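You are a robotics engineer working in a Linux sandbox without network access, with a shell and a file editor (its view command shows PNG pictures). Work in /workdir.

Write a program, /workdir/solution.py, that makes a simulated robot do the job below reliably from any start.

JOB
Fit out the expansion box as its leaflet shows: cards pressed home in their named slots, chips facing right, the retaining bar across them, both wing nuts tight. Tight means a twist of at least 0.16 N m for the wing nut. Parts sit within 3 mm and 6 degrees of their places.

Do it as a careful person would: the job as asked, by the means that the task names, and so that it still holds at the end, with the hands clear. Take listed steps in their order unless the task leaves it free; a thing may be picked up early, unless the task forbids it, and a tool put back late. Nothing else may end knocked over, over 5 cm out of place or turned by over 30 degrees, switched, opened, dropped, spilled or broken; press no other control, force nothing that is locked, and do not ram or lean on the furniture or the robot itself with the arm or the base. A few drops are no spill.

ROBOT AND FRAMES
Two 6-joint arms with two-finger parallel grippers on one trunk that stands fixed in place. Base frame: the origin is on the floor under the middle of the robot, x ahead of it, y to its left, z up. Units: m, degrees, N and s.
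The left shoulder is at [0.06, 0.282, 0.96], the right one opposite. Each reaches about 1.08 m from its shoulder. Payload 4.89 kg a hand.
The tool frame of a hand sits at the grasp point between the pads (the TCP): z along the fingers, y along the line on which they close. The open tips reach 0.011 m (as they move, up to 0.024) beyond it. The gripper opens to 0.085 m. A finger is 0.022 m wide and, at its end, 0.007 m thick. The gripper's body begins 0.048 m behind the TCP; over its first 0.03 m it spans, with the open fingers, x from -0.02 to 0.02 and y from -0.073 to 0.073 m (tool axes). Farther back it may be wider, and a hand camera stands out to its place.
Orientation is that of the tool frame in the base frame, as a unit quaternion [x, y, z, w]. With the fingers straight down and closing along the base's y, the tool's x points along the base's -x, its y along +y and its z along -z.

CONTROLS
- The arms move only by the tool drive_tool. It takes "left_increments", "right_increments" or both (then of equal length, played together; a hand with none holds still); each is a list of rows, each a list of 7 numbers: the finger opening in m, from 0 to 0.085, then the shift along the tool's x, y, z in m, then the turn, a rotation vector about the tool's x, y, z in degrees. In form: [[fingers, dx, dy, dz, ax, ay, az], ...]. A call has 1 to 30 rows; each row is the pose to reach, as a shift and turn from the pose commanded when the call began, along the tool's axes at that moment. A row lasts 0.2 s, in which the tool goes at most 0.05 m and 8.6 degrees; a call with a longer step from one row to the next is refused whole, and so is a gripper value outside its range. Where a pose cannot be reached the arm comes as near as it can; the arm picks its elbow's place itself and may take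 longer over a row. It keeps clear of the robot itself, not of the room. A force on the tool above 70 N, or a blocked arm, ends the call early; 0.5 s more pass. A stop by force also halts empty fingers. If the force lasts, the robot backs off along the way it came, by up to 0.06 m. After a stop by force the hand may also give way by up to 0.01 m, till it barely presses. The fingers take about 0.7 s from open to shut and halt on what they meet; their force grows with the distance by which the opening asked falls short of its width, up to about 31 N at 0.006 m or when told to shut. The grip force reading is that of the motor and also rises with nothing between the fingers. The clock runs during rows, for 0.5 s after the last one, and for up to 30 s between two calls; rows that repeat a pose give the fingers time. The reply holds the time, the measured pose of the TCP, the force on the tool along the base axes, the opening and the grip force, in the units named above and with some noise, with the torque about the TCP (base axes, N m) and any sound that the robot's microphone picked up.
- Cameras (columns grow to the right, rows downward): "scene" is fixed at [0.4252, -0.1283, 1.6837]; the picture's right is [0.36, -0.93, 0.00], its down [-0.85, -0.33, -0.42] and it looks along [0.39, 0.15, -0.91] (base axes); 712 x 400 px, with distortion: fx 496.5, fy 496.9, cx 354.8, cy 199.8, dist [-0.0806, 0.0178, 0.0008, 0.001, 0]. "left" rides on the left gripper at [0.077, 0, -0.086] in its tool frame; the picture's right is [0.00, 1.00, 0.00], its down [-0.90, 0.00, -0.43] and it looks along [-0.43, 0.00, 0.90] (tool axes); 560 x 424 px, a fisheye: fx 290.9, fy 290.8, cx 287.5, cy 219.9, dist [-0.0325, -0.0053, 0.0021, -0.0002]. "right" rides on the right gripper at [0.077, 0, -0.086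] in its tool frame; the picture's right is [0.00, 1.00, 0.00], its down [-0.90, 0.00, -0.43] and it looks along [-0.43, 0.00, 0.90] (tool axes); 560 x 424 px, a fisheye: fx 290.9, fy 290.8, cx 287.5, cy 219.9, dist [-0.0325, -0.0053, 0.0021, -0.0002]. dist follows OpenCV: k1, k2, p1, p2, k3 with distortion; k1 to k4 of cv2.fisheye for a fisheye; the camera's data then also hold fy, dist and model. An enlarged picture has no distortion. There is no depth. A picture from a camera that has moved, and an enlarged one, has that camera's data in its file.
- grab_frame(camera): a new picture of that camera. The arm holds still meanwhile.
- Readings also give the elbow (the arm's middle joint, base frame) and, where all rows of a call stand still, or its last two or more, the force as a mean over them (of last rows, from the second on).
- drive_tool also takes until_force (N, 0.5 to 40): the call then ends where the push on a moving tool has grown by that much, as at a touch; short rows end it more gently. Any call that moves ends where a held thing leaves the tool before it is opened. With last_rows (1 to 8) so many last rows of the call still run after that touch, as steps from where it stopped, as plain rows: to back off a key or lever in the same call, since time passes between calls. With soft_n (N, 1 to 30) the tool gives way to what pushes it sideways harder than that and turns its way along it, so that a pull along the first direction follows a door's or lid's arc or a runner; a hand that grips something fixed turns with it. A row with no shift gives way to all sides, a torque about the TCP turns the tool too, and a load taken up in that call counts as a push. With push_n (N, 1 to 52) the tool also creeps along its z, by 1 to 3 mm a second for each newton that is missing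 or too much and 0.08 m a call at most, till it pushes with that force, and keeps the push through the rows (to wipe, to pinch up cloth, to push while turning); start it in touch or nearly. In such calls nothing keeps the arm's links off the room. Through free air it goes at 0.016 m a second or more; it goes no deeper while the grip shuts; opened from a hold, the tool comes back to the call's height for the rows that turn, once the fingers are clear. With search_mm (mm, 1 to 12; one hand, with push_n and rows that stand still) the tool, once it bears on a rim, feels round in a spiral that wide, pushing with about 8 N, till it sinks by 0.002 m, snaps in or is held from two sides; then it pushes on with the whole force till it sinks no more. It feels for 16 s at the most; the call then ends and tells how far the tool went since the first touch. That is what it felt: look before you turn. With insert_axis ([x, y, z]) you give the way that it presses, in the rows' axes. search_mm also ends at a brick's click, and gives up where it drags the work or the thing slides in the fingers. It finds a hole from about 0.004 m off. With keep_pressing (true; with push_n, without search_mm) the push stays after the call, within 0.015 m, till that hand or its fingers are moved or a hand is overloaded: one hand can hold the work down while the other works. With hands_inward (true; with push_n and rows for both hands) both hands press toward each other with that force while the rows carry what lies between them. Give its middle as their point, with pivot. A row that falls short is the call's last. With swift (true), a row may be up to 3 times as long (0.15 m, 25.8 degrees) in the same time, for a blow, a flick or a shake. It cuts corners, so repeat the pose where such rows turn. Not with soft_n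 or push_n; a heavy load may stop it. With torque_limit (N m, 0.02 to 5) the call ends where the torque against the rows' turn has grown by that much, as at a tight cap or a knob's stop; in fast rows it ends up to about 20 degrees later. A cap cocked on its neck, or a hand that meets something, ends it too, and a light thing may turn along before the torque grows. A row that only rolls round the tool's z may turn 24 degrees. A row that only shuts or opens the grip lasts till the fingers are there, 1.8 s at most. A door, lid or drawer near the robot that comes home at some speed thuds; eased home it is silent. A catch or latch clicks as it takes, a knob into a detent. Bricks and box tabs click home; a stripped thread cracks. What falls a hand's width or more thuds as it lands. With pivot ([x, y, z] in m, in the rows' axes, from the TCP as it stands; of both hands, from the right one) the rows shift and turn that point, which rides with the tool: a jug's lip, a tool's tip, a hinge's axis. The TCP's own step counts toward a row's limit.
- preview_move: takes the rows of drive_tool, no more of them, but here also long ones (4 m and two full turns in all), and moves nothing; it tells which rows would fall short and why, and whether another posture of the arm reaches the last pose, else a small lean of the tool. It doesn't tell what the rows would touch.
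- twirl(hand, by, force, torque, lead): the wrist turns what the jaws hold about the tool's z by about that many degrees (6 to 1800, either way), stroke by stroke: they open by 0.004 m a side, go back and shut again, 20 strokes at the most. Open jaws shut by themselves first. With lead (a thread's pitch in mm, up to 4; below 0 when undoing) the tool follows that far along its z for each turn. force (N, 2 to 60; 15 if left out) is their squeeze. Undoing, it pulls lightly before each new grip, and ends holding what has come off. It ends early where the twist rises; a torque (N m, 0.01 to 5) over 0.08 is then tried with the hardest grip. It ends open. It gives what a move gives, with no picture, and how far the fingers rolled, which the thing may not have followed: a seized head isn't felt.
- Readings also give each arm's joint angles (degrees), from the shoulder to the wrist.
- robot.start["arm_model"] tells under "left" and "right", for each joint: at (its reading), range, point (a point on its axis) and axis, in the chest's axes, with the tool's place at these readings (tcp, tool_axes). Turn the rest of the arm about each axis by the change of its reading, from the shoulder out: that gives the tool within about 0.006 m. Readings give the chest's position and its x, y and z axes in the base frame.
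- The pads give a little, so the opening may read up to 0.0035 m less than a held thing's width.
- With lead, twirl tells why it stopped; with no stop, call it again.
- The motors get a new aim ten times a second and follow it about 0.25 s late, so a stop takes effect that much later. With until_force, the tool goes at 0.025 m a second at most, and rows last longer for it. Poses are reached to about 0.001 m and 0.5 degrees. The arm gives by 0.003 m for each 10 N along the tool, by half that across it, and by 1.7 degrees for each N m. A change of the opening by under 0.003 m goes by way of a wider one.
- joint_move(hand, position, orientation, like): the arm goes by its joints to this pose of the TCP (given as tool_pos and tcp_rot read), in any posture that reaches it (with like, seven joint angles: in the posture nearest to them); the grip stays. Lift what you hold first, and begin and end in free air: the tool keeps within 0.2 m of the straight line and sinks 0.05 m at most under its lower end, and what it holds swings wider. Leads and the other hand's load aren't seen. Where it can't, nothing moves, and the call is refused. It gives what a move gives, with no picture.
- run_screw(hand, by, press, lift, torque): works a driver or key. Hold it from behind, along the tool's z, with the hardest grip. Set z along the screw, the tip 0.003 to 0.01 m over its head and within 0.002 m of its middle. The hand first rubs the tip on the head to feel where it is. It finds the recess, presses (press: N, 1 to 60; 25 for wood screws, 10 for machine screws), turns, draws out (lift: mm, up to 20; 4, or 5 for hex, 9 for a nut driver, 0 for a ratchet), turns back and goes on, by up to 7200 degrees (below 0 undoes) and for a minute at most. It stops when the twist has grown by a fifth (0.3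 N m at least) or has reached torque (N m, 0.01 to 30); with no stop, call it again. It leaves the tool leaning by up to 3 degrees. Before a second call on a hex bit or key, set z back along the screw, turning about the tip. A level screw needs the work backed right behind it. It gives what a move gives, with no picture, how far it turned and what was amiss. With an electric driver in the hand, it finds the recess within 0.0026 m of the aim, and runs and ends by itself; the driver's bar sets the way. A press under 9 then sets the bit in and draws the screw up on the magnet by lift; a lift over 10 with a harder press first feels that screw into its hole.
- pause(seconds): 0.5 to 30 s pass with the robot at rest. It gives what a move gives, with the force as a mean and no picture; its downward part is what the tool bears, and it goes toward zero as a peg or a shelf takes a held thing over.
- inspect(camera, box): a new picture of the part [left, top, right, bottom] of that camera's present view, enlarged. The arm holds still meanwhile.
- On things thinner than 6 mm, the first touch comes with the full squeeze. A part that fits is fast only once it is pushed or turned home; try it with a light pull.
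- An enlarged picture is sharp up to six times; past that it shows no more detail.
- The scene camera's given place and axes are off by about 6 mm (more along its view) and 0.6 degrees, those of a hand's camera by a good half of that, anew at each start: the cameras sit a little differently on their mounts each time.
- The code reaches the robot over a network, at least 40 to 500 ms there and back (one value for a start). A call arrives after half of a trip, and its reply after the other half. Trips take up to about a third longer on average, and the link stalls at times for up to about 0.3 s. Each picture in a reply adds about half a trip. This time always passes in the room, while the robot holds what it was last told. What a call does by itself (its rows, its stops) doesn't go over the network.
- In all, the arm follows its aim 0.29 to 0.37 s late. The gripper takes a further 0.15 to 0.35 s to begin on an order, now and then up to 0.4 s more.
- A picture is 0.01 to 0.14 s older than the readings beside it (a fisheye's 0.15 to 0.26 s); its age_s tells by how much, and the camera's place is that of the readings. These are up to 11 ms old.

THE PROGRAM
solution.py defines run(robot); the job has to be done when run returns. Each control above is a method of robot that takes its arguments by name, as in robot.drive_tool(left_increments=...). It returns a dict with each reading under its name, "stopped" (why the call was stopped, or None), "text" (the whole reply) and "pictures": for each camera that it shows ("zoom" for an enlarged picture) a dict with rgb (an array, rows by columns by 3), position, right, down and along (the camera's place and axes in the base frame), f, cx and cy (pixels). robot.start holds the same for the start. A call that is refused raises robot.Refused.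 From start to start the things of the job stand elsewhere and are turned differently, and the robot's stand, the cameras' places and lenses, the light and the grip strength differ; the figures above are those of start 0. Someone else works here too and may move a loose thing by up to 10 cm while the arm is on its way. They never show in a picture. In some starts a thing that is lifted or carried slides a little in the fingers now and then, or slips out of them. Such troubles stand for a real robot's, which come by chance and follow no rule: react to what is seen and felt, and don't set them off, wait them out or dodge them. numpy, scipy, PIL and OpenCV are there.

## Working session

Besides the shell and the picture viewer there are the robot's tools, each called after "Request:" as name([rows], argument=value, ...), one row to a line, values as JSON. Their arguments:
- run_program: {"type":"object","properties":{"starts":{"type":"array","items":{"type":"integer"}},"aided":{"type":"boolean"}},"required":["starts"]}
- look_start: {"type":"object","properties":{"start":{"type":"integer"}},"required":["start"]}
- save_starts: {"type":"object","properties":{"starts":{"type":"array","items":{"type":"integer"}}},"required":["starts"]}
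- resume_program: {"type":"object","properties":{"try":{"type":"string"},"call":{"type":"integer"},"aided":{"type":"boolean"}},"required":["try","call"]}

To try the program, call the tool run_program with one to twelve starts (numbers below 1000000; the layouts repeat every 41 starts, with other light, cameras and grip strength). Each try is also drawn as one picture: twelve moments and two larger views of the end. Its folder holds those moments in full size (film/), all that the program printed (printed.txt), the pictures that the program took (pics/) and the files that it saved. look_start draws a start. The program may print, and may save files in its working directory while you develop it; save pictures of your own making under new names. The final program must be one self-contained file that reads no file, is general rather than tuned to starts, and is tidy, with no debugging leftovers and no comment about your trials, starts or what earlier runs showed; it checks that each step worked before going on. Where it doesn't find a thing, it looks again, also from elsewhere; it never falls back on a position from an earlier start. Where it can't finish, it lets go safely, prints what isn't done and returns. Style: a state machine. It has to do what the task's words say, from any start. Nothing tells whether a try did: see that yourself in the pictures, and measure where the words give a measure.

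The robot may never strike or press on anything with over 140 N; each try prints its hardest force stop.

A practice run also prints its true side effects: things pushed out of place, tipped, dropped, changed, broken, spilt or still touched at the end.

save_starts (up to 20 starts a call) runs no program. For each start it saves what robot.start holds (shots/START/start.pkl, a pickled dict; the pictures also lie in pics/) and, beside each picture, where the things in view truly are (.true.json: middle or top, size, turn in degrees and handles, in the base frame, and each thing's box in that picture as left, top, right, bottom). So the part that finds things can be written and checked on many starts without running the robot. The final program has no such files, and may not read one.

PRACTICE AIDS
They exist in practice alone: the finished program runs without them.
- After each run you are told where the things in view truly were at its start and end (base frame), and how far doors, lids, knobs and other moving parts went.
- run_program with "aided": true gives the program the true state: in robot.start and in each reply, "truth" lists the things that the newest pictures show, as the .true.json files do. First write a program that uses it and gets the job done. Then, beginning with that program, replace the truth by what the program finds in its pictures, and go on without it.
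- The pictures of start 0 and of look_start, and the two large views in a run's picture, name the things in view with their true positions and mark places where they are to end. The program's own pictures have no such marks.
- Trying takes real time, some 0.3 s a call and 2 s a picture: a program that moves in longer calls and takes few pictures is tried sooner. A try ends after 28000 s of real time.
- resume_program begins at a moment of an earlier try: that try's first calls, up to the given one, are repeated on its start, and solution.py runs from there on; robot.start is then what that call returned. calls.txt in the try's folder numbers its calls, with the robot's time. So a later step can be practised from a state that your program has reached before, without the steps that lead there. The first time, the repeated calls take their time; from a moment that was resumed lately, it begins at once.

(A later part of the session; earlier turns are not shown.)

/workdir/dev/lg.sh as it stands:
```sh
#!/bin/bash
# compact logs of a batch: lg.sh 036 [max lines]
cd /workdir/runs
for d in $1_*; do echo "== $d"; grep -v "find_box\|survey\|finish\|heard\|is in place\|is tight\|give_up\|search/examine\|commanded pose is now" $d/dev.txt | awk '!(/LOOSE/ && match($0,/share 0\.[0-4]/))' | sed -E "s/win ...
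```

Request:
run_program(starts=[2,3,4,5,7,9,13,17], aided=true)

```text
start 2: the program ran to its end; ended at 1303 s after 715 calls; force stops 0; side effects: xb video is still touched; xb disk was dropped, not set down; xb video was dropped, not set down; xb memory was dropped, not set down; xb sound was dropped, not set down; picture: runs/037_start2/film.png
truly, at the start (base frame, m): expansion box middle [0.767, 0.0, 0.8], turned -85.0 degrees; retaining bar middle [0.719, 0.186, 0.759], turned 17.0 degrees; memory card middle [0.783, -0.309, 0.788], turned -100.0 degrees; video card middle [0.802, -0.201, 0.788], turned 80.0 degrees; sound card middle [0.777, -0.345, 0.788], turned -100.0 degrees; disk card middle [0.796, -0.239, 0.788], turned -100.0 degrees; printer card middle [0.79, -0.272, 0.788], turned 80.0 degrees; wing nut middle [0.776, 0.292, 0.748], turned 145.0 degrees; wing nut middle [0.82, 0.418, 0.748], turned 149.0 degrees; bar rest middle [0.719, 0.186, 0.747], turned -73.0 degrees; card holder middle [0.79, -0.273, 0.752], turned -100.0 degrees; microswitch middle [0.533, -0.64, 0.745], turned 70.0 degrees; expansion box leaflet middle [0.931, 0.0, 0.889], turned -90.0 degrees
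truly, at the end (base frame, m): expansion box middle [0.767, 0.0, 0.8], turned -85.0 degrees; retaining bar middle [0.719, 0.186, 0.759], turned 17.0 degrees; memory card middle [0.819, -0.15, 0.758], turned -95.0 degrees; video card middle [0.779, 0.002, 0.958], turned -180.0 degrees; sound card middle [0.776, 0.001, 0.802], turned -85.0 degrees; disk card middle [0.779, -0.035, 0.801], turned -84.0 degrees; printer card middle [0.684, -0.172, 0.745], turned -102.0 degrees; wing nut middle [0.776, 0.292, 0.748], turned 145.0 degrees; wing nut middle [0.82, 0.418, 0.748], turned 149.0 degrees; expansion box leaflet middle [0.931, 0.0, 0.889], turned -90.0 degrees; bar rest middle [0.719, 0.186, 0.747], turned -73.0 degrees; card holder middle [0.789, -0.276, 0.752], turned -99.0 degrees
14 troubles; left: ['printer card'] [1302.7, 715] 161 views 1333s real

start 3: the program ran to its end; ended at 526 s after 325 calls; force stops 0; side effects: none; picture: runs/037_start3/film.png
truly, at the start (base frame, m): expansion box middle [0.799, -0.015, 0.8], turned -97.0 degrees; retaining bar middle [0.776, 0.179, 0.759], turned 4.0 degrees; memory card middle [0.801, -0.34, 0.788], turned -86.0 degrees; video card middle [0.793, -0.23, 0.788], turned 94.0 degrees; sound card middle [0.803, -0.376, 0.788], turned -86.0 degrees; disk card middle [0.795, -0.268, 0.788], turned -86.0 degrees; printer card middle [0.798, -0.302, 0.788], turned 94.0 degrees; wing nut middle [0.782, 0.342, 0.748], turned 32.0 degrees; wing nut middle [0.979, 0.222, 0.748], turned 35.0 degrees; bar rest middle [0.776, 0.179, 0.747], turned -86.0 degrees; card holder middle [0.798, -0.303, 0.752], turned -86.0 degrees; expansion box leaflet middle [0.968, -0.065, 0.889], turned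 -90.0 degrees; microswitch middle [0.583, -0.69, 0.745], turned 70.0 degrees
truly, at the end (base frame, m): expansion box middle [0.799, -0.015, 0.8], turned -97.0 degrees; retaining bar middle [0.776, 0.179, 0.759], turned 4.0 degrees; memory card middle [0.904, -0.339, 0.754], turned -151.0 degrees; video card middle [0.752, -0.175, 0.758], turned -61.0 degrees; sound card middle [0.86, -0.196, 0.761], turned -177.0 degrees; disk card middle [0.804, -0.051, 0.801], turned -97.0 degrees; printer card middle [0.841, -0.258, 0.776], turned 142.0 degrees; wing nut middle [0.782, 0.342, 0.748], turned 32.0 degrees; wing nut middle [0.979, 0.222, 0.748], turned 35.0 degrees; folded club t-shirt middle [0.532, 0.588, 0.771], turned -89.0 degrees; folded club t-shirt middle [0.535, 0.592, 0.75], turned -91.0 degrees
10 troubles; left: [] [525.6, 325] 74 views 646s real

start 4: the program ran to its end; ended at 818 s after 517 calls; force stops 0; side effects: none; picture: runs/037_start4/film.png
truly, at the start (base frame, m): expansion box middle [0.734, 0.006, 0.8], turned -100.0 degrees; retaining bar middle [0.752, 0.205, 0.759], turned -3.0 degrees; memory card middle [0.732, -0.295, 0.788], turned -92.0 degrees; video card middle [0.736, -0.185, 0.788], turned 88.0 degrees; sound card middle [0.731, -0.331, 0.788], turned -92.0 degrees; disk card middle [0.735, -0.223, 0.788], turned -92.0 degrees; printer card middle [0.734, -0.257, 0.788], turned 88.0 degrees; wing nut middle [0.668, 0.376, 0.748], turned -56.0 degrees; wing nut middle [0.821, 0.28, 0.748], turned -69.0 degrees; bar rest middle [0.752, 0.205, 0.747], turned -93.0 degrees; card holder middle [0.734, -0.258, 0.752], turned -92.0 degrees
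truly, at the end (base frame, m): expansion box middle [0.734, 0.006, 0.8], turned -100.0 degrees; retaining bar middle [0.752, 0.205, 0.759], turned -3.0 degrees; memory card middle [0.755, 0.075, 0.801], turned -100.0 degrees; video card middle [0.738, 0.005, 0.784], turned 170.0 degrees; sound card middle [0.702, -0.444, 0.744], turned -90.0 degrees; disk card middle [0.735, -0.228, 0.788], turned -92.0 degrees; printer card middle [0.734, -0.26, 0.788], turned 88.0 degrees; wing nut middle [0.668, 0.376, 0.748], turned -56.0 degrees; wing nut middle [0.821, 0.28, 0.748], turned -69.0 degrees; folded club t-shirt middle [0.482, 0.638, 0.771], turned -89.0 degrees; folded club t-shirt middle [0.485, 0.642, 0.75], turned -91.0 degrees; microswitch middle [0.533, -0.64, 0.745], turned 70.0 degrees
12 troubles; left: ['sound card', 'disk card', 'printer card'] [818.4, 517] 115 views 996s real

start 5: the program ran to its end; ended at 1170 s after 624 calls; force stops 0; side effects: xb printer on the floor; xb video was dropped, not set down; xb sound was dropped, not set down; xb disk was dropped, not set down; picture: runs/037_start5/film.png
truly, at the start (base frame, m): expansion box middle [0.712, 0.066, 0.8], turned -87.0 degrees; retaining bar middle [0.764, 0.288, 0.759], turned -5.0 degrees; memory card middle [0.8, -0.25, 0.788], turned -77.0 degrees; video card middle [0.775, -0.142, 0.788], turned 103.0 degrees; sound card middle [0.807, -0.285, 0.788], turned -77.0 degrees; disk card middle [0.784, -0.18, 0.788], turned -77.0 degrees; printer card middle [0.791, -0.212, 0.788], turned 103.0 degrees; wing nut middle [0.788, 0.44, 0.748], turned 0.0 degrees; wing nut middle [0.699, 0.42, 0.748], turned 35.0 degrees; card holder middle [0.791, -0.214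, 0.752], turned -77.0 degrees; bar rest middle [0.764, 0.288, 0.747], turned -95.0 degrees; expansion box leaflet middle [0.94, 0.04, 0.889], turned -89.0 degrees
truly, at the end (base frame, m): expansion box middle [0.712, 0.066, 0.8], turned -87.0 degrees; retaining bar middle [0.764, 0.288, 0.759], turned -5.0 degrees; memory card middle [0.716, 0.138, 0.801], turned -87.0 degrees; video card middle [0.719, 0.102, 0.802], turned -87.0 degrees; sound card middle [0.72, 0.066, 0.801], turned -87.0 degrees; disk card middle [0.723, 0.03, 0.802], turned -87.0 degrees; printer card middle [0.927, 0.269, 0.005], turned -11.0 degrees; wing nut middle [0.788, 0.44, 0.748], turned 0.0 degrees; wing nut middle [0.699, 0.42, 0.748], turned 35.0 degrees; folded club t-shirt middle [0.482, 0.688, 0.771], turned -89.0 degrees; folded club t-shirt middle [0.485, 0.692, 0.75], turned -91.0 degrees; microswitch middle [0.533, -0.59, 0.745], turned 70.0 degrees; microswitch middle [0.524, -0.659, 0.745], turned -165.0 degrees
10 troubles; left: [] [1169.5, 624] 129 views 1248s real

start 7: the program ran to its end; ended at 1193 s after 657 calls; force stops 0; side effects: xb printer was dropped, not set down; xb sound was dropped, not set down; xb video was dropped, not set down; picture: runs/037_start7/film.png
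truly, at the start (base frame, m): expansion box middle [0.738, 0.062, 0.8], turned 96.0 degrees; retaining bar middle [0.821, 0.283, 0.759], turned -1.0 degrees; memory card middle [0.716, -0.234, 0.788], turned -97.0 degrees; video card middle [0.729, -0.124, 0.788], turned 83.0 degrees; sound card middle [0.712, -0.27, 0.788], turned -97.0 degrees; disk card middle [0.725, -0.162, 0.788], turned -97.0 degrees; printer card middle [0.721, -0.196, 0.788], turned 83.0 degrees; wing nut middle [0.682, 0.333, 0.748], turned 1.0 degrees; wing nut middle [0.733, 0.38, 0.748], turned -31.0 degrees; card holder middle [0.721, -0.197, 0.752], turned -97.0 degrees; expansion box leaflet middle [0.903, 0.013, 0.889], turned -93.0 degrees; microswitch middle [0.533, -0.59, 0.745], turned 70.0 degrees; bar rest middle [0.821, 0.283, 0.747], turned -91.0 degrees
truly, at the end (base frame, m): expansion box middle [0.738, 0.062, 0.8], turned 96.0 degrees; retaining bar middle [0.821, 0.283, 0.759], turned -1.0 degrees; memory card middle [0.142, -0.16, 0.05], turned -2.0 degrees; video card middle [0.733, 0.025, 0.801], turned 96.0 degrees; sound card middle [0.729, 0.061, 0.801], turned 96.0 degrees; disk card middle [0.726, 0.097, 0.801], turned 96.0 degrees; printer card middle [0.722, 0.133, 0.802], turned 96.0 degrees; wing nut middle [0.682, 0.333, 0.748], turned 1.0 degrees; wing nut middle [0.733, 0.38, 0.748], turned -31.0 degrees; microswitch middle [0.533, -0.59, 0.745], turned 70.0 degrees; folded club t-shirt middle [0.482, 0.688, 0.771], turned -89.0 degrees; microswitch middle [0.524, -0.659, 0.745], turned -165.0 degrees; microswitch middle [0.585, -0.651, 0.745], turned 10.0 degrees
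9 troubles; left: [] [1192.6, 657] 142 views 1298s real

start 9: the program ran to its end; ended at 1302 s after 653 calls; force stops 0; side effects: xb memory was dropped, not set down; xb sound was dropped, not set down; xb disk was dropped, not set down; picture: runs/037_start9/film.png
truly, at the start (base frame, m): expansion box middle [0.763, -0.102, 0.8], turned -82.0 degrees; retaining bar middle [0.826, 0.115, 0.759], turned -4.0 degrees; memory card middle [0.823, -0.433, 0.788], turned -88.0 degrees; video card middle [0.818, -0.322, 0.788], turned 92.0 degrees; sound card middle [0.825, -0.469, 0.788], turned -88.0 degrees; disk card middle [0.82, -0.361, 0.788], turned -88.0 degrees; printer card middle [0.822, -0.394, 0.788], turned 92.0 degrees; wing nut middle [0.867, 0.186, 0.748], turned -161.0 degrees; wing nut middle [0.942, 0.244, 0.748], turned -115.0 degrees; card holder middle [0.822, -0.395, 0.752], turned -88.0 degrees; bar rest middle [0.826, 0.115, 0.747], turned -94.0 degrees; expansion box leaflet middle [0.984, -0.153, 0.889], turned -93.0 degrees; microswitch middle [0.583, -0.74, 0.745], turned 70.0 degrees
truly, at the end (base frame, m): expansion box middle [0.763, -0.102, 0.8], turned -81.0 degrees; retaining bar middle [0.826, 0.115, 0.759], turned -4.0 degrees; memory card middle [0.76, -0.03, 0.801], turned -81.0 degrees; video card middle [0.766, -0.066, 0.802], turned -81.0 degrees; sound card middle [0.771, -0.101, 0.801], turned -81.0 degrees; disk card middle [0.884, -0.139, 0.744], turned -171.0 degrees; printer card middle [0.805, -0.273, 0.758], turned -88.0 degrees; wing nut middle [0.867, 0.186, 0.748], turned -161.0 degrees; wing nut middle [0.942, 0.244, 0.748], turned -115.0 degrees; card holder middle [0.822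, -0.396, 0.752], turned -88.0 degrees; expansion box leaflet middle [0.986, -0.153, 0.889], turned -93.0 degrees; folded club t-shirt middle [0.532, 0.538, 0.771], turned -89.0 degrees; folded club t-shirt middle [0.535, 0.542, 0.75], turned -91.0 degrees
10 troubles; left: ['printer card'] [1301.4, 653] 132 views 1162s real

start 13: the program ran to its end; ended at 1304 s after 696 calls; force stops 0; side effects: xb disk was dropped, not set down; xb video was dropped, not set down; xb sound was dropped, not set down; picture: runs/037_start13/film.png
truly, at the start (base frame, m): expansion box middle [0.453, 0.52, 0.8], turned -139.0 degrees; retaining bar middle [0.342, 0.609, 0.759], turned 49.0 degrees; memory card middle [0.661, 0.313, 0.788], turned -23.0 degrees; video card middle [0.559, 0.356, 0.788], turned 157.0 degrees; sound card middle [0.694, 0.3, 0.788], turned -23.0 degrees; disk card middle [0.595, 0.341, 0.788], turned -23.0 degrees; printer card middle [0.626, 0.328, 0.788], turned 157.0 degrees; wing nut middle [0.245, 0.713, 0.748], turned 132.0 degrees; wing nut middle [0.277, 0.759, 0.748], turned -171.0 degrees; bar rest middle [0.342, 0.609, 0.747], turned -41.0 degrees; expansion box leaflet middle [0.638, 0.616, 0.889], turned -47.0 degrees; microswitch middle [0.794, -0.111, 0.745], turned 115.0 degrees; card holder middle [0.627, 0.328, 0.752], turned -23.0 degrees; microswitch middle [0.836, -0.166, 0.745], turned -120.0 degrees; microswitch middle [0.874, -0.117, 0.745], turned 55.0 degrees
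truly, at the end (base frame, m): expansion box middle [0.453, 0.52, 0.8], turned -139.0 degrees; retaining bar middle [0.342, 0.609, 0.759], turned 49.0 degrees; memory card middle [0.513, 0.56, 0.801], turned -139.0 degrees; video card middle [0.486, 0.537, 0.801], turned -139.0 degrees; sound card middle [0.438, 0.488, 0.771], turned 130.0 degrees; disk card middle [0.431, 0.49, 0.815], turned -139.0 degrees; printer card middle [0.625, 0.329, 0.788], turned 157.0 degrees; wing nut middle [0.245, 0.713, 0.748], turned 132.0 degrees; wing nut middle [0.277, 0.759, 0.748], turned -171.0 degrees; bar rest middle [0.342, 0.609, 0.747], turned -41.0 degrees; expansion box leaflet middle [0.639, 0.618, 0.889], turned -47.0 degrees; card holder middle [0.627, 0.328, 0.752], turned -23.0 degrees
11 troubles; left: ['disk card', 'printer card'] [1303.5, 696] 123 views 1227s real

start 17: the program ran to its end; ended at 609 s after 340 calls; force stops 0; side effects: xb sound is still touched; picture: runs/037_start17/film.png
truly, at the start (base frame, m): expansion box middle [0.494, -0.524, 0.8], turned -127.0 degrees; retaining bar middle [0.649, -0.354, 0.759], turned -42.0 degrees; memory card middle [0.251, -0.693, 0.788], turned -125.0 degrees; video card middle [0.314, -0.603, 0.788], turned 55.0 degrees; sound card middle [0.23, -0.722, 0.788], turned -125.0 degrees; disk card middle [0.292, -0.634, 0.788], turned -125.0 degrees; printer card middle [0.273, -0.662, 0.788], turned 55.0 degrees; wing nut middle [0.742, -0.206, 0.748], turned -49.0 degrees; wing nut middle [0.779, -0.3, 0.748], turned -116.0 degrees; stick shaft middle [-0.075, -0.993, 0.788], turned -135.0 degrees; card holder middle [0.272, -0.663, 0.752], turned -125.0 degrees; gate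 plate middle [-0.103, -0.964, 0.761], turned -135.0 degrees; parts rest middle [-0.091, -0.977, 0.749], turned -135.0 degrees; folded club t-shirt middle [0.721, 0.11, 0.771], turned -134.0 degrees; bar rest middle [0.649, -0.354, 0.747], turned -132.0 degrees; folded club t-shirt middle [0.726, 0.11, 0.75], turned -136.0 degrees
truly, at the end (base frame, m): expansion box middle [0.494, -0.524, 0.8], turned -127.0 degrees; retaining bar middle [0.649, -0.354, 0.759], turned -42.0 degrees; memory card middle [0.545, -0.472, 0.801], turned -127.0 degrees; video card middle [0.504, -0.609, 0.807], turned 143.0 degrees; sound card middle [0.515, -0.452, 0.955], turned 109.0 degrees; disk card middle [0.292, -0.634, 0.788], turned -125.0 degrees; printer card middle [0.273, -0.662, 0.788], turned 55.0 degrees; wing nut middle [0.742, -0.206, 0.748], turned -49.0 degrees; wing nut middle [0.779, -0.3, 0.748], turned -116.0 degrees; expansion box leaflet middle [0.579, -0.676, 0.889], turned -134.0 degrees; bar rest middle [0.649, -0.354, 0.747], turned -132.0 degrees; card holder middle [0.272, -0.663, 0.752], turned -125.0 degrees
15 troubles; left: ['sound card', 'disk card', 'printer card'] [608.5, 340] 74 views 843s real
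```

```bash
cd /workdir/dev; ./lg.sh 037 70 | awk '/== /{n++} n<=4'
```

```text
== 037_start13
156s T carry DROPPED on purpose
174s LOOSE fit24 v32-34 memory card share 1.01 err [-0.5 0.4 -0.1] yaw 0.7 tilt 94.8/95 19s
174s grasp memory card left mk w53 at [5.1 0.0 7.6] lean 105 cost 0.68 world lean 17 14s
215s take True width 54.1/53.4 [0.1 0.1 2.1]
218s hand_over memory card left
218s meeting [524.3 377.6 938.8] tilt 101 mk w4 at [ -0.0 -33.0 -55.5] lean 90 cost 0.29 gap 18 6s
246s take True width 5.5/4.5 [ 0.5 -1.2 -0.2]
253s hand_over memory card right
253s meeting [468.2 383.7 994.2] tilt 45 firm w12 at [ 0.0 0.0 -28.0] lean 0 cost 0.10 gap 18 7s
274s fit27 v38 hand_over/measure_held/measure left memory card share 0.73 moved [-2.6 -2.4 1.9] [-3.1 0.9 0.2] err [-0.7 -1.3 3.7] yaw 
274s hand_over memory card right
287s meeting [466.9 385.3 992.9] tilt 49 firm w12 at [ 0.0 1.7 -27.9] lean 5 cost 0.10 gap 18 6s
305s fit28 v40 hand_over/measure_held/measure left memory card share 0.75 moved [ 0.2 0.1 -0.5] [0.8 1.0 0.1] err [-1.0 -1.5 2.3] yaw -
326s T carry DROPPED on purpose
342s LOOSE fit36 v42-44 memory card share 1.00 err [-0.8 -0.0 1.1] yaw -0.3 tilt 51.7/52 23s
342s grasp memory card left mk w53 at [-0.6 0.0 -7.4] lean 45 cost 0.60 world lean 9 4s
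376s take True width 54.0/53.4 [ 0.7 -0.2 1.9]
379s hand_over memory card left
379s meeting [478.4 544.9 978.7] tilt 60 mk w4 at [ -0.0 -33.0 -55.5] lean 90 cost 0.29 gap 18 7s
409s take True width 5.8/4.5 [ 1.0 0.1 -0.0]
416s hand_over memory card right
416s meeting [468.2 383.7 994.2] tilt 45 firm w12 at [ 0.0 0.0 -28.0] lean 0 cost 0.10 gap 18 4s
435s fit39 v48 hand_over/measure_held/measure left memory card share 0.70 moved [-2.3 -1.2 -0.1] [-2.4 2.1 0.2] err [-1.4 -1.7 1.8] yaw
435s hand_over memory card right
448s meeting [467.8 384.2 993.9] tilt 46 firm w12 at [ 0.0 0.0 -28.0] lean 0 cost 0.10 gap 18 8s
465s fit40 v50 hand_over/measure_held/measure left memory card share 0.73 moved [-0.1 -2.6 6.2] [-4.7 -0.7 0.3] err [-0.9 -1.5 10.6] ya
465s hand_over memory card right
477s meeting [466.3 386.1 992.0] tilt 51 firm w12 at [ 0.0 1.7 -27.9] lean 5 cost 0.10 gap 18 3s
494s fit41 v52 hand_over/measure_held/measure left memory card share 0.75 moved [ 0.3 0.6 -1.0] [ 0.9 0.1 -0.1] err [-0.8 -1.3 9.3] yaw
526s fit43 v54 carry/measure_held/side_views right expansion box share 0.81 moved [-0.3 0.4 -7.3] [-0.0 -0.3 -0.1] err [ 1.1 -0.3 -7.5]
526s fit44 v55 carry/measure_held/measure right memory card share 0.84 moved [-0.2 1.8 -6.7] [ 6.3 -0.2 0.0] err [ 0.6 0.2 -0.6] yaw 0.
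541s fit45 v56 carry/measure_held/side_views right expansion box share 0.80 moved [-1.2 -0.5 -7.8] [-0.0 -0.3 -0.2] err [ 1.2 0.9 -8.0]
589s T carry DROPPED on purpose
625s T carry DROPPED on purpose
641s LOOSE fit60 v67-69 sound card share 1.03 err [-0.5 0.3 0.2] yaw -7.3 tilt 88.7/88 14s
641s grasp sound card left mk w16 at [-1.8 10.5 -8.0] lean 90 cost 1.11 world lean 1 0s
666s take True width 16.0/16.0 [-0.3 0.0 0.4]
669s hand_over sound card left
669s meeting [458.9 546.0 919.3] tilt 130 mk w4 at [ 0.0 0.0 -55.0] lean 180 cost 0.20 gap 18 7s
699s take True width 5.5/4.5 [ 1.1 -0.7 0.1]
718s hand_over sound card right
718s meeting [447.0 553.0 969.7] tilt 104 firm w12 at [ 0.0 12.5 -29.7] lean 30 cost 0.00 gap 18 2s
736s fit63 v73 hand_over/measure_held/measure left sound card share 0.71 moved [-3.6 1.7 2.2] [-0.2 -0.5 0.8] err [-1.1 -0.2 0.7] yaw -
763s T carry DROPPED on purpose
773s fit65 v76 search/seen_in_box/read_card left sound card share 0.31 moved [ 2.3 6.3 -32.7] [-1.6 -2.1 0.0] err [21.5 18.9 18.8] yaw 
787s LOOSE fit73 v78-80 sound card share 1.02 err [-0.7 -0.2 -0.6] yaw -59.2 tilt 90.1/90 12s
787s NO GRASP sound card
802s SKIPPED sound card
823s T carry DROPPED on purpose
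838s LOOSE fit82 v83-85 disk card share 1.00 err [ 0.0 0.3 -0.5] yaw 0.4 tilt 71.3/71 13s
838s grasp disk card left mk w53 at [-1.8 0.0 -7.5] lean 75 cost 0.63 world lean 4 0s
867s take True width 54.0/53.4 [ 0.0 -0.1 0.1]
870s hand_over disk card left
870s meeting [494.1 536.8 954.4] tilt 79 mk w4 at [ -0.0 -33.0 -55.5] lean 90 cost 0.29 gap 18 4s
897s take True width 5.5/4.5 [ 0.4 -0.2 -0.1]
904s hand_over disk card right
904s meeting [468.3 383.7 994.2] tilt 45 firm w12 at [ 0.0 0.0 -33.0] lean 0 cost 0.00 gap 18 5s
924s hand_over disk card right
936s meeting [468.3 383.6 994.3] tilt 45 firm w12 at [ 0.0 0.0 -33.0] lean 0 cost 0.00 gap 18 3s
954s fit86 v91 hand_over/measure_held/measure left disk card share 0.75 moved [-0.1 -0.3 1.8] [-3.1 0.1 0.3] err [-1.4 -1.3 2.9] yaw -1
980s T carry DROPPED on purpose
998s LOOSE fit94 v93-95 disk card share 1.02 err [ 0.0 0.5 -0.8] yaw 0.1 tilt 84.3/84 13s
998s grasp disk card left mk w53 at [-1.8 0.0 -8.0] lean 90 cost 0.61 world lean 6 0s
1028s take True width 54.1/53.4 [-0.1 0.0 0.1]
1030s hand_over disk card left
1030s meeting [449.6 541.2 911.3] tilt 137 mk w4 at [ 0.0 1.5 -48.0] lean 165 cost 0.19 gap 18 4s
1052s hand_over disk card left
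1059s meeting [477.6 547.1 926.6] tilt 116 mk w4 at [ 0.0 15.0 -59.4] lean 135 cost 0.20 gap 18 5s
1086s take True width 5.7/4.5 [ 0.8 -1.0 -0.0]
1098s hand_over disk card right
== 037_start17
154s T carry DROPPED on purpose
170s LOOSE fit24 v32-34 memory card share 0.93 err [ 0.4 -0.8 -0.7] yaw 0.4 tilt 48.3/48 17s
170s grasp memory card right firm w12 at [ 0.0 7.0 -20.1] lean 30 cost 0.30 world lean 28 0s
209s T carry DROPPED on purpose
219s fit27 v38 search/seen_in_box/read_card right memory card share 0.27 moved [ 0.9 -4.2 -29.7] [-1.1 0.0 -0.0] err [ 6.0 16.8 -22.6] 
250s LOOSE fit35 v43-45 memory card share 0.54 err [-3.0 1.4 0.9] yaw 3.3 tilt 19.9/26 17s
272s LOOSE fit43 v43-47 memory card share 0.90 err [-0.2 -0.1 0.3] yaw -0.4 tilt 25.6/26 40s
272s grasp memory card right firm w12 at [ -0.0 -3.6 -21.5] lean 15 cost 0.30 world lean 17 2s
322s fit46 v50 carry/measure_held/side_views left expansion box share 0.73 moved [-6.6 -0.2 -1.6] [ 0.0 0.3 -0.1] err [ 3.6 4.5 -2.0] y
336s fit48 v52 carry/measure_held/side_views left expansion box share 0.73 moved [-5.8 0.2 -2.1] [ 0.0 0.3 -0.1] err [ 3.4 3.7 -2.5] ya
378s T carry DROPPED on purpose
394s LOOSE fit60 v59-61 video card share 0.96 err [ 0.3 -0.5 -0.0] yaw -0.3 tilt 120.3/120 16s
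394s NO GRASP video card
424s SKIPPED video card
440s T carry DROPPED on purpose
455s LOOSE fit69 v64-66 sound card share 1.02 err [-0.1 -0.4 -0.5] yaw -0.4 tilt 3.2/3 23s
484s T carry DROPPED on purpose
499s LOOSE fit78 v69-71 sound card share 1.02 err [-0.5 -0.4 -0.1] yaw -3.7 tilt 88.5/88 19s
499s grasp sound card right mk w53 at [-1.8 0.0 -8.0] lean 90 cost 0.61 world lean 1 0s
529s take True width 54.1/53.4 [ 0.1 -0.1 0.0]
531s hand_over sound card right
531s meeting [ 511.0 -565.3 928.6] tilt 121 mk w4 at [ 0.0 1.5 -48.0] lean 165 cost 0.19 gap 18 5s
553s take True width 5.4/4.5 [0.6 0.9 0.1]
565s hand_over sound card left
565s meeting [ 507.7 -412.9 964.4] tilt 95 firm w12 at [ -0.0 -8.5 -26.1] lean 25 cost 0.10 gap 17 10s
572s left hand out of reach, approached as far as the arm can: row 10 (row 10: the arm would meet the other arm; short by 0.014 m and 6
572s T hand_over the left arm: a move fell short
574s hand_over sound card left
574s meeting [ 507.7 -412.9 964.4] tilt 95 firm w12 at [ -0.0 -8.5 -26.1] lean 25 cost 0.10 gap 17 8s
578s left hand out of reach, approached as far as the arm can: row 1 (row 1: the arm would meet the other arm; short by 0.018 m and 7.0
578s T hand_over the left arm: a move fell short
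580s hand_over sound card left
580s meeting [ 507.7 -412.9 964.4] tilt 95 firm w12 at [ -0.0 -8.5 -26.1] lean 25 cost 0.10 gap 17 5s
585s left hand out of reach, approached as far as the arm can: row 1 (row 1: the arm would meet the other arm; short by 0.018 m and 7.0
585s T hand_over the left arm: a move fell short
587s hand_over sound card left
587s meeting [ 507.7 -412.9 964.4] tilt 95 firm w12 at [ -0.0 -8.5 -26.1] lean 25 cost 0.10 gap 17 3s
591s left hand out of reach, approached as far as the arm can: row 1 (row 1: the arm would meet the other arm; short by 0.018 m and 7.0
591s T hand_over the left arm: a move fell short
594s left hand out of reach, approached as far as the arm can: row 1 (row 1: the arm would meet the other arm; short by 0.033 m and 0.0
597s left hand out of reach, approached as far as the arm can: row 1 (row 1: the arm would meet the other arm; short by 0.034 m and 0.0
600s left hand out of reach, approached as far as the arm can: row 1 (row 1: the arm would meet the other arm; short by 0.033 m and 0.0
603s left hand out of reach, approached as far as the arm can: row 1 (row 1: the arm would meet the other arm; short by 0.033 m and 0.0
606s left hand out of reach, approached as far as the arm can: row 1 (row 1: the arm would meet the other arm; short by 0.033 m and 0.0
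== 037_start2
196s T carry DROPPED on purpose
211s LOOSE fit30 v38-40 memory card share 0.97 err [-0.4 0.3 0.2] yaw -0.2 tilt 3.1/3 27s
249s T carry DROPPED on purpose
413s NOT FOUND memory card [[0.818, -0.153, 0.782] -145.0 83
516s NOT FOUND memory card [[0.818, -0.153, 0.782] -145.0 83
519s SKIPPED memory card
527s fit85 v75 pick/measure right video card share 0.69 moved [-5.4 0.1 -0.1] [-0.0 -0.1 -1.1] err [-0.3 -1.9 -0.3] yaw -1.4 tilt 1.3/3
542s take False width 21.3/12.0 [ 0.1 0.2 -0.1]
542s T pick the video card was not gripped
559s LOOSE fit93 v77-79 video card share 0.97 err [-0.5 -0.1 0.5] yaw -0.2 tilt 3.2/3 14s
586s LOOSE fit101 v81-83 disk card share 1.04 err [-0.3 0.1 0.4] yaw -0.3 tilt 1.7/2 15s
616s take False width 22.1/12.0 [ 0.2 -0.2 -0.4]
616s T pick the video card was not gripped
636s LOOSE fit110 v86-88 video card share 0.92 err [-0.3 -0.4 0.6] yaw -0.1 tilt 2.9/3 12s
661s LOOSE fit118 v90-92 disk card share 1.05 err [-0.4 0.2 0.2] yaw -0.2 tilt 1.8/2 9s
690s take False width 22.2/12.0 [-0.1 0.1 0.1]
690s T pick the video card was not gripped
706s LOOSE fit127 v95-97 video card share 0.96 err [-0.3 -0.1 0.4] yaw -0.2 tilt 2.9/3 12s
732s LOOSE fit135 v99-101 disk card share 1.02 err [-0.4 0.2 0.3] yaw -0.2 tilt 1.8/2 14s
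770s T carry DROPPED on purpose
788s LOOSE fit144 v104-106 video card share 0.90 err [-0.4 0.3 0.5] yaw -0.5 tilt 62.6/63 11s
788s grasp video card right mk w16 at [ 1.8 -10.5 -8.0] lean 90 cost 1.11 world lean 30 14s
826s take False width 27.7/16.0 [-0.0 0.1 0.0]
826s T pick the video card was not gripped
844s LOOSE fit153 v109-111 video card share 0.91 err [-0.4 -0.1 -0.1] yaw -0.4 tilt 60.4/60 12s
844s NO GRASP video card
862s SKIPPED video card
880s T carry DROPPED on purpose
889s grasp sound card right firm w12 at [ 0.0 2.2 -32.9] lean 5 cost 0.00 world lean 3 0s
910s T carry DROPPED on purpose
919s grasp disk card right mk w4 at [ -0.0 -39.7 -30.0] lean 0 cost 0.33 world lean 2 2s
937s take True width 5.6/4.5 [ 0.3 -1.5 0.1]
940s hand_over disk card right
940s meeting [775.6 -29.2 994.5] tilt 45 mk w4 at [ 0.0 33.0 -55.5] lean 90 cost 0.29 gap 18 3s
972s take True width 5.7/4.5 [ 2.0 -0.1 -0.1]
978s hand_over disk card left
978s meeting [775.6 -29.2 994.5] tilt 45 firm w12 at [ 0.0 0.0 -33.0] lean 0 cost 0.00 gap 18 2s
989s fit162 v124 hand_over/measure_held/measure right disk card share 0.97 moved [-2.1 3.0 2.0] [-3.4 -0.3 -0.1] err [ 0.1 -1.4 -0.3] y
989s hand_over disk card left
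993s meeting [775.6 -26.9 995.4] tilt 41 firm w12 at [ 0.0 2.2 -32.9] lean 5 cost 0.00 gap 18 2s
1036s T carry DROPPED on purpose
1045s fit165 v129 search/seen_in_box/read_card right disk card share 0.50 moved [ 2.1 -5.4 -30.3] [10.0 -1.7 1.6] err [-12.9 -1.6 -26.1
1059s LOOSE fit173 v131-133 disk card share 0.96 err [0.2 0.4 0.4] yaw -0.3 tilt 39.0/39 11s
1059s grasp disk card right firm w12 at [ -0.0 -2.2 -32.9] lean 5 cost 0.00 world lean 34 1s
1087s T carry DROPPED on purpose
1096s fit176 v137 search/seen_in_box/read_card right disk card share 0.38 moved [ 1.6 -4.6 -33.3] [0.1 0.8 0.1] err [-16.7 6.1 -28.8] y
1111s LOOSE fit184 v139-141 disk card share 1.00 err [-0.0 -0.4 0.8] yaw 0.2 tilt 35.9/36 10s
1111s grasp disk card right firm w12 at [ -0.0 -2.2 -32.9] lean 5 cost 0.00 world lean 31 1s
1199s T carry DROPPED on purpose
1215s LOOSE fit201 v153-155 printer card share 0.90 err [133.4 20.2 23.1] yaw 14.7 tilt 60.4/88 13s
1215s grasp printer card right mk w12 at [ 0.0 22.5 -8.1] lean 15 cost 0.71 world lean 59 2s
1236s fit202 v156 pick/measure right printer card share 0.94 moved [-0.3 0.2 0.5] [ 1.4 -0.1 -0.1] err [132.3 19.2 23.4] yaw 14.4 tilt 
1248s take True width 12.2/12.0 [-0.2 0.3 0.5]
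1251s hand_over printer card right
1251s meeting [775.6 -20.2 995.2] tilt 30 mk w4 at [ -0.0 -26.4 -53.4] lean 75 cost 0.27 gap 18 2s
1267s fit203 v158 hand_over/measure_held/measure left printer card share 0.97 moved [-0.2 -1.1 -1.2] [-0.1 2.1 -0.6] err [ 93.9 175.4 2
1280s take True width 6.1/4.5 [-1.9 -0.0 -0.1]
1287s hand_over printer card left
1287s meeting [775.6 -20.2 995.2] tilt 30 firm w12 at [ -0.0 -5.2 -27.3] lean 15 cost 0.10 gap 18 2s
1303s fit204 v160 hand_over/measure_held/measure right printer card share 0.89 moved [-2.0 -1.8 4.6] [ 1.7 -0.1 -0.1] err [ 94.8 171.3 
1303s hand_over printer card left
== 037_start3
191s T carry DROPPED on purpose
206s LOOSE fit30 v38-40 memory card share 0.87 err [ 0.5 0.1 -0.8] yaw -0.3 tilt 97.2/97 26s
206s NO GRASP memory card
231s SKIPPED memory card
252s T carry DROPPED on purpose
267s LOOSE fit39 v43-45 video card share 0.95 err [ 0.2 0.1 -0.5] yaw 0.3 tilt 111.2/111 22s
267s NO GRASP video card
284s SKIPPED video card
307s T carry DROPPED on purpose
322s LOOSE fit48 v48-50 sound card share 0.93 err [ 0.3 0.4 -0.3] yaw -0.1 tilt 94.6/94 17s
322s NO GRASP sound card
339s SKIPPED sound card
354s T carry DROPPED on purpose
369s LOOSE fit57 v53-55 disk card share 1.01 err [-0.3 -0.1 -0.4] yaw 0.2 tilt 20.9/21 28s
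369s grasp disk card right firm w12 at [ 0.0 8.6 -31.5] lean 20 cost 0.00 world lean 3 0s
401s T carry DROPPED on purpose
410s grasp disk card right firm w12 at [ -0.0 -2.2 -32.9] lean 5 cost 0.00 world lean 7 1s
468s fit69 v69 pick/measure right printer card share 0.81 moved [1.5 0.0 0.1] [-0.0 0.2 0.3] err [ 0.1 2.0 -0.6] yaw 0.3 tilt 0.3/3
488s T carry DROPPED on purpose
505s LOOSE fit77 v71-73 printer card share 0.90 err [-88.4 83.0 -17.7] yaw -23.1 tilt 100.1/91 25s
505s NO GRASP printer card
522s SKIPPED printer card
```

```bash
cd /workdir/dev; ./lg.sh 037 60 | awk '/== /{n++} n>4'
```

```text
== 037_start4
184s T carry DROPPED on purpose
199s LOOSE fit30 v38-40 memory card share 0.93 err [ 0.2 -0.3 -0.2] yaw 0.0 tilt 12.0/12 23s
199s grasp memory card right mk w53 at [-0.8 0.0 -4.8] lean 15 cost 0.68 world lean 3 13s
240s take True width 53.7/53.4 [-0.1 -0.1 1.4]
243s hand_over memory card right
243s meeting [731.0 -25.2 992.3] tilt 47 mk w4 at [ -0.0 -33.0 -55.5] lean 90 cost 0.29 gap 18 2s
265s take True width 5.7/4.5 [-1.1 0.3 0.0]
272s hand_over memory card left
272s meeting [742.2 -26.2 994.0] tilt 45 firm w12 at [ 0.0 0.0 -28.0] lean 0 cost 0.10 gap 18 5s
306s T carry DROPPED on purpose
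316s fit35 v48 search/seen_in_box/read_card right memory card share 0.18 moved [ 0.5 -0.7 -30.8] [-5.2 0.2 -0.4] err [ 8.4 23.5 -16.5] 
336s LOOSE fit43 v51-53 memory card share 0.93 err [ 0.4 -0.1 -0.5] yaw 0.3 tilt 40.9/41 18s
336s grasp memory card right firm w12 at [ 0.0 10.0 -25.3] lean 30 cost 0.10 world lean 26 1s
407s fit52 v63 pick/measure right video card share 0.78 moved [-6.1 0.3 -0.1] [-0.2 -0.2 -0.1] err [ 0.2 -3.6 -0.6] yaw -0.2 tilt 1.3/3
421s T carry the video card slipped out of the right hand
440s LOOSE fit60 v65-67 video card share 0.89 err [-0.0 -0.2 -0.2] yaw -0.2 tilt 91.0/91 26s
440s NO GRASP video card
462s SKIPPED video card
483s T carry DROPPED on purpose
498s LOOSE fit69 v70-72 sound card share 0.99 err [ 0.3 -0.7 -0.0] yaw 0.1 tilt 1.6/2 16s
528s T carry DROPPED on purpose
544s LOOSE fit78 v75-77 sound card share 1.00 err [-0.1 -0.9 -0.6] yaw 0.4 tilt 46.3/46 14s
544s grasp sound card right mk w4 at [ 0.0 37.8 -68.6] lean 45 cost 0.30 world lean 20 1s
572s take True width 5.6/4.5 [ 0.1 -1.6 -0.0]
575s hand_over sound card right
575s meeting [742.1 9.7 990.9] tilt 8 firm w12 at [ 0.0 12.5 -29.7] lean 30 cost 0.00 gap 18 3s
588s fit80 v80 hand_over/measure_held/measure left sound card share 0.70 moved [-2.8 5.0 -5.2] [-0.4 -0.4 -0.8] err [-0.3 -5.2 -3.1] ya
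588s hand_over sound card right
592s meeting [742.0 9.5 990.8] tilt 7 firm w12 at [ 0.0 12.5 -29.7] lean 30 cost 0.00 gap 18 8s
603s fit81 v82 hand_over/measure_held/measure left sound card share 0.88 moved [ 0.1 -4.8 4.2] [ 0.4 -0.3 -0.4] err [-0.3 -0.1 0.5] yaw
603s hand_over sound card right
608s meeting [741.9 9.7 990.8] tilt 7 firm w12 at [ 0.0 12.5 -29.7] lean 30 cost 0.00 gap 18 6s
666s T press_card the sound card missed its guides
696s T press_card the sound card missed its guides
727s T press_card the sound card missed its guides
744s T press_card the sound card missed its guides
770s T press_card the sound card missed its guides
794s T press_card the sound card missed its guides
== 037_start5
191s T carry DROPPED on purpose
207s LOOSE fit30 v38-40 memory card share 0.97 err [-0.3 -0.3 0.4] yaw -0.4 tilt 49.5/49 23s
207s grasp memory card right mk w53 at [ -4.0 0.0 -10.8] lean 45 cost 0.64 world lean 4 16s
251s take True width 53.9/53.4 [0.1 0.1 0.1]
254s hand_over memory card right
254s meeting [705.2 32.4 978.8] tilt 60 mk w4 at [ -0.0 -33.0 -55.5] lean 90 cost 0.29 gap 18 6s
278s take True width 5.5/4.5 [-0.8 -0.2 -0.1]
295s hand_over memory card left
295s meeting [723.4 36.0 994.3] tilt 45 firm w12 at [ 0.0 0.0 -28.0] lean 0 cost 0.10 gap 18 6s
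329s T carry DROPPED on purpose
346s LOOSE fit41 v47-49 memory card share 0.91 err [0.6 0.3 0.6] yaw 0.2 tilt 108.7/109 22s
346s grasp memory card left mk w4 at [ -0.0 -24.6 -48.6] lean 165 cost 0.24 world lean 58 5s
396s take True width 5.5/4.5 [-5.9 0.2 3.0]
398s hand_over memory card left
398s meeting [706.2 26.2 954.5] tilt 98 firm w12 at [ 0.0 10.0 -25.3] lean 30 cost 0.10 gap 18 5s
508s T carry DROPPED on purpose
545s T carry DROPPED on purpose
562s LOOSE fit62 v67-69 sound card share 0.99 err [ 0.1 -0.3 0.3] yaw -8.4 tilt 88.3/88 23s
562s grasp sound card right mk w53 at [-1.8 0.0 -8.0] lean 90 cost 0.61 world lean 2 0s
596s grasp sound card right mk w53 at [-1.8 0.0 -8.0] lean 90 cost 0.61 world lean 2 1s
606s fit64 v71 pick/measure right sound card share 0.63 moved [ 0.0 -4.6 -1.3] [ 4.9 0.0 -0.1] err [7.7 3.2 0.3] yaw -6.6 tilt 88.3/88
627s take False width 65.7/53.4 [ 0.0 0.3 -0.2]
627s T pick the sound card was not gripped
647s LOOSE fit72 v73-75 sound card share 1.02 err [0.1 0.1 0.5] yaw -2.1 tilt 88.2/88 32s
647s grasp sound card right mk w16 at [-1.8 0.0 -8.0] lean 90 cost 1.10 world lean 2 1s
674s take True width 16.1/16.0 [-0.1 0.1 0.2]
676s hand_over sound card right
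676s meeting [735.8 40.0 909.8] tilt 135 mk w4 at [ 0.0 0.0 -55.0] lean 180 cost 0.20 gap 18 3s
702s take True width 5.5/4.5 [-0.8 1.0 0.0]
710s hand_over sound card left
710s meeting [706.4 27.1 979.4] tilt 105 firm w12 at [ 0.0 12.5 -29.7] lean 30 cost 0.00 gap 18 2s
746s T carry DROPPED on purpose
756s fit77 v83 search/seen_in_box/read_card right sound card share 0.40 moved [ 2.7 -1.9 -23.4] [-4.9 -1.0 0.3] err [ 2.3 -14.5 -2.9] y
771s LOOSE fit85 v85-87 sound card share 0.88 err [ 0.0 -0.7 0.3] yaw -0.6 tilt 89.9/90 18s
771s grasp sound card left mk w4 at [ -0.0 -46.0 -81.5] lean 90 cost 0.88 world lean 25 3s
811s take True width 1.2/4.5 [0.1 0.0 0.1]
813s hand_over sound card left
813s meeting [723.4 36.0 994.2] tilt 45 firm w12 at [ 0.0 0.0 -33.0] lean 0 cost 0.00 gap 18 2s
922s T carry DROPPED on purpose
956s T carry DROPPED on purpose
974s LOOSE fit106 v105-107 printer card share 0.52 err [-209.8 -170.3 811.9] yaw -75.8 tilt 6.3/88 12s
1049s NOT FOUND printer card [[0.927, 0.269, 0.005] -11.0 88
1100s LOOSE fit130 v121-123 printer card share 0.53 err [-208.6 -167.8 810.3] yaw -76.1 tilt 3.3/88 12s
1163s NOT FOUND printer card [[0.927, 0.269, 0.005] -11.0 88
1166s SKIPPED printer card
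== 037_start7
196s T carry DROPPED on purpose
270s NOT FOUND memory card [[0.142, -0.16, 0.05] -2.0 86
320s NOT FOUND memory card [[0.142, -0.16, 0.05] -2.0 86
323s SKIPPED memory card
330s fit32 v53 pick/measure left video card share 0.83 moved [1.5 0.1 0.3] [0.0 0.1 0.1] err [ 0.3 2.1 -0.6] yaw 0.2 tilt 0.5/3
349s T carry DROPPED on purpose
365s LOOSE fit40 v55-57 video card share 0.93 err [-0.1 0.2 0.0] yaw -0.5 tilt 89.8/90 18s
365s grasp video card left mk w4 at [ 0.0 33.0 -55.5] lean 90 cost 0.29 world lean 23 14s
398s take True width 5.5/4.5 [ 0.3 0.6 -0.2]
401s hand_over video card left
401s meeting [731.9 30.8 993.9] tilt 45 firm w12 at [ 0.0 0.0 -33.0] lean 0 cost 0.00 gap 18 3s
432s T carry DROPPED on purpose
444s fit44 v63 search/seen_in_box/read_card right video card share 0.07 moved [ -1.7 5.4 -12.3] [2.5 3.9 0.1] err [-10.9 38.2 -0.0] yaw
459s LOOSE fit52 v65-67 video card share 0.98 err [-0.4 -0.0 -0.2] yaw -0.1 tilt 48.6/49 27s
459s grasp video card right mk w12 at [ -0.0 -7.6 -15.6] lean 45 cost 0.18 world lean 23 1s
491s take True width 11.9/12.0 [ 0.3 -0.2 0.0]
494s hand_over video card right
494s meeting [733.0 18.6 955.6] tilt 90 mk w4 at [ -0.0 -15.0 -59.4] lean 135 cost 0.20 gap 18 5s
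521s take True width 5.6/4.5 [0.7 0.1 0.1]
535s hand_over video card left
535s meeting [732.9 18.9 965.2] tilt 82 firm w12 at [ -0.0 -12.5 -29.7] lean 30 cost 0.00 gap 17 7s
641s T carry DROPPED on purpose
654s fit65 v84 search/seen_in_box/read_card right sound card share 0.35 moved [ 0.9 1.8 -7.4] [-3.3 4.6 -0.1] err [ 2.1 -3.2 -0.1] yaw 
668s LOOSE fit73 v86-88 sound card share 0.98 err [-0.3 0.3 -0.6] yaw 0.3 tilt 26.3/26 13s
668s grasp sound card left firm w12 at [ 0.0 8.6 -31.5] lean 20 cost 0.00 world lean 8 1s
710s T carry DROPPED on purpose
719s fit76 v92 search/seen_in_box/read_card left sound card share 0.50 moved [ 3.0 3.5 -23.4] [ 2.6 1.1 -0.7] err [ -4.2 0.0 -15.0] yaw
734s LOOSE fit84 v94-96 sound card share 0.87 err [ 0.6 0.3 -0.3] yaw -0.2 tilt 27.0/27 15s
734s grasp sound card left firm w12 at [ 0.0 8.6 -31.5] lean 20 cost 0.00 world lean 9 0s
841s T carry DROPPED on purpose
865s LOOSE fit101 v108-110 disk card share 0.80 err [ 0.2 -0.1 0.0] yaw -0.9 tilt 134.5/134 13s
865s grasp disk card left mk w4 at [ -0.0 -15.0 -59.4] lean 135 cost 0.20 world lean 33 1s
895s take True width 5.6/4.5 [-1.1 -3.1 2.2]
898s hand_over disk card left
898s meeting [732.9 19.0 965.6] tilt 82 firm w12 at [ -0.0 -12.5 -29.7] lean 30 cost 0.00 gap 17 2s
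917s fit103 v113 hand_over/measure_held/measure right disk card share 0.81 moved [-3.0 -4.0 -3.3] [-4.5 -0.6 0.3] err [-0.3 3.1 -6.0] y
917s hand_over disk card left
928s meeting [732.8 19.2 968.3] tilt 80 firm w12 at [ -0.0 -10.0 -25.3] lean 30 cost 0.10 gap 18 2s
938s fit104 v115 hand_over/measure_held/measure right disk card share 0.89 moved [-0.0 2.0 4.6] [4.7 0.6 0.2] err [-1.3 -0.6 0.4] yaw 1
938s hand_over disk card left
942s meeting [733.0 19.0 965.5] tilt 83 firm w12 at [ -0.0 -12.5 -29.7] lean 30 cost 0.00 gap 18 5s
990s T carry DROPPED on purpose
1001s fit107 v120 search/seen_in_box/read_card right disk card share 0.42 moved [ 0.5 12.3 -11.4] [ 0.3 3.7 -0.8] err [ 29.1 -18.5 9.9]
1022s LOOSE fit115 v122-124 disk card share 0.88 err [ 0.1 0.2 -0.3] yaw 0.6 tilt 83.2/83 15s
1022s grasp disk card left mk w4 at [ -0.0 -26.0 -35.5] lean 75 cost 0.27 world lean 56 2s
1040s fit116 v125 pick/measure left disk card share 0.95 moved [ 0.7 -2.4 1.5] [-0.8 0.4 0.2] err [-2.5 0.5 1.9] yaw -0.1 tilt 83.3/83
1051s take True width 5.5/4.5 [ 0.6 -0.0 1.1]
1054s hand_over disk card left
1054s meeting [731.3 33.6 995.0] tilt 40 firm w12 at [ 0.0 2.2 -32.9] lean 5 cost 0.00 gap 13 3s
1071s fit117 v127 hand_over/measure_held/measure right disk card share 0.90 moved [-1.7 2.7 -0.7] [ 3.9 0.6 -0.1] err [ 0.7 -2.6 -0.5] 
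1071s hand_over disk card left
1076s meeting [731.2 34.7 995.2] tilt 38 firm w12 at [ 0.0 2.2 -32.9] lean 5 cost 0.00 gap 17 4s
1156s fit126 v138 pick/measure right printer card share 0.79 moved [-5.3 0.3 -0.0] [-0.1 -0.2 -0.5] err [-0.2 -2.8 -0.6] yaw -0.3 tilt 
1173s T carry DROPPED on purpose
== 037_start9
231s T carry DROPPED on purpose
244s grasp memory card right firm w12 at [ -0.0 -1.2 -21.9] lean 5 cost 0.30 world lean 3 3s
272s T carry DROPPED on purpose
284s fit27 v44 search/seen_in_box/read_card right memory card share 0.46 moved [ 1.6 -5.0 -32.9] [-0.1 0.6 0.2] err [ -6.7 4.3 -22.8] y
326s LOOSE fit37 v50-52 memory card share 0.96 err [-0.0 -0.4 0.1] yaw 0.5 tilt 24.4/24 17s
326s grasp memory card right firm w12 at [ 0.0 5.9 -20.7] lean 25 cost 0.30 world lean 6 0s
439s T carry DROPPED on purpose
461s LOOSE fit54 v64-66 video card share 0.93 err [-0.5 -0.1 0.2] yaw 15.4 tilt 88.8/88 29s
461s grasp video card right mk w53 at [-1.8 0.0 -8.0] lean 90 cost 0.61 world lean 1 12s
505s take True width 53.9/53.4 [-0.0 0.0 0.2]
508s hand_over video card right
508s meeting [762.5 -72.2 962.0] tilt 45 firm w12 at [ 0.0 0.0 -22.0] lean 0 cost 0.30 gap 15 8s
556s T carry DROPPED on purpose
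568s fit58 v72 search/seen_in_box/read_card left video card share 0.32 moved [ 1.8 -6.0 -7.5] [-3.6 1.5 0.0] err [-21.8 53.8 42.7] yaw 
593s LOOSE fit66 v74-76 video card share 0.99 err [-0.5 -0.1 -0.4] yaw -2.0 tilt 90.2/90 32s
593s grasp video card right mk w16 at [-1.8 21.0 -8.0] lean 90 cost 1.15 world lean 3 0s
627s take True width 16.1/16.0 [0.1 0.0 0.4]
630s hand_over video card right
630s meeting [ 780.2 -129.8 909.5] tilt 135 mk w4 at [ 0.0 0.0 -55.0] lean 180 cost 0.20 gap 18 2s
642s fit68 v79 hand_over/measure_held/measure left video card share 0.57 moved [-6.7 2.4 0.3] [-2.8 -2.1 -2.8] err [ 4.1 -1.4 2.7] yaw 
642s hand_over video card right
648s meeting [ 758.8 -133.4 923.4] tilt 126 mk w4 at [ -0.0 -6.3 -53.5] lean 150 cost 0.21 gap 18 5s
662s fit69 v81 hand_over/measure_held/measure left video card share 0.55 moved [-5.8 1.5 -0.0] [ 0.7 -5.1 -3.5] err [ 6.2 -3.8 1.5] yaw
662s hand_over video card right
668s meeting [ 746.2 -127.2 927.3] tilt 123 mk w4 at [ -0.0 -6.3 -53.5] lean 150 cost 0.21 gap 18 4s
681s fit70 v83 hand_over/measure_held/measure left video card share 0.63 moved [ 3.6 -1.1 0.3] [ 0.7 -4.6 -9.0] err [ 2.4 -1.4 -3.2] ya
681s hand_over video card right
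687s meeting [ 746.8 -129.8 927.6] tilt 119 mk w4 at [ -0.0 -6.3 -53.5] lean 150 cost 0.21 gap 18 4s
699s hand_over video card right
706s meeting [ 756.9 -132.2 923.2] tilt 127 mk w4 at [ -0.0 -4.1 -57.7] lean 165 cost 0.21 gap 18 6s
734s take True width 5.5/4.5 [-0.1 0.4 -0.1]
742s hand_over video card left
742s meeting [ 783.9 -141.5 954.1] tilt 98 firm w12 at [ 0.0 12.5 -29.7] lean 30 cost 0.00 gap 18 2s
759s fit73 v89 hand_over/measure_held/measure right video card share 0.95 moved [-2.4 0.2 -1.8] [ 1.8 -0.5 -0.2] err [-1.1 2.3 -3.2] ya
873s T carry DROPPED on purpose
892s LOOSE fit89 v100-102 sound card share 0.94 err [0.6 0.3 0.2] yaw -0.7 tilt 65.5/65 15s
892s grasp sound card right mk w53 at [-1.8 0.0 -7.5] lean 75 cost 0.63 world lean 9 0s
922s take True width 54.0/53.4 [ 0.0 -0.3 0.2]
926s hand_over sound card right
926s meeting [763.5 -76.3 969.6] tilt 37 firm w12 at [ 0.0 0.0 -33.0] lean 0 cost 0.00 gap 7 4s
979s T carry DROPPED on purpose
999s LOOSE fit99 v107-109 sound card share 0.97 err [ 0.2 0.5 -0.2] yaw -0.5 tilt 41.1/41 11s
999s grasp sound card right firm w12 at [ 0.0 10.6 -30.7] lean 25 cost 0.00 world lean 27 0s
1118s T carry DROPPED on purpose
1137s LOOSE fit116 v121-123 disk card share 0.99 err [-0.4 -0.5 0.2] yaw 0.0 tilt 65.6/65 17s
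1137s grasp disk card right mk w53 at [-1.8 0.0 -7.5] lean 75 cost 0.63 world lean 9 0s
1172s take True width 53.9/53.4 [-0.2 -0.0 -0.1]
1176s hand_over disk card right
1176s meeting [756.6 -78.8 970.7] tilt 38 firm w12 at [ 0.0 2.4 -21.8] lean 10 cost 0.30 gap 4 3s
1223s T carry DROPPED on purpose
1249s LOOSE fit126 v128-130 disk card share 0.92 err [-0.8 0.5 -0.3] yaw 3.3 tilt 85.5/86 10s
1249s NO GRASP disk card
1264s SKIPPED disk card
1301s T carry DROPPED on purpose
```

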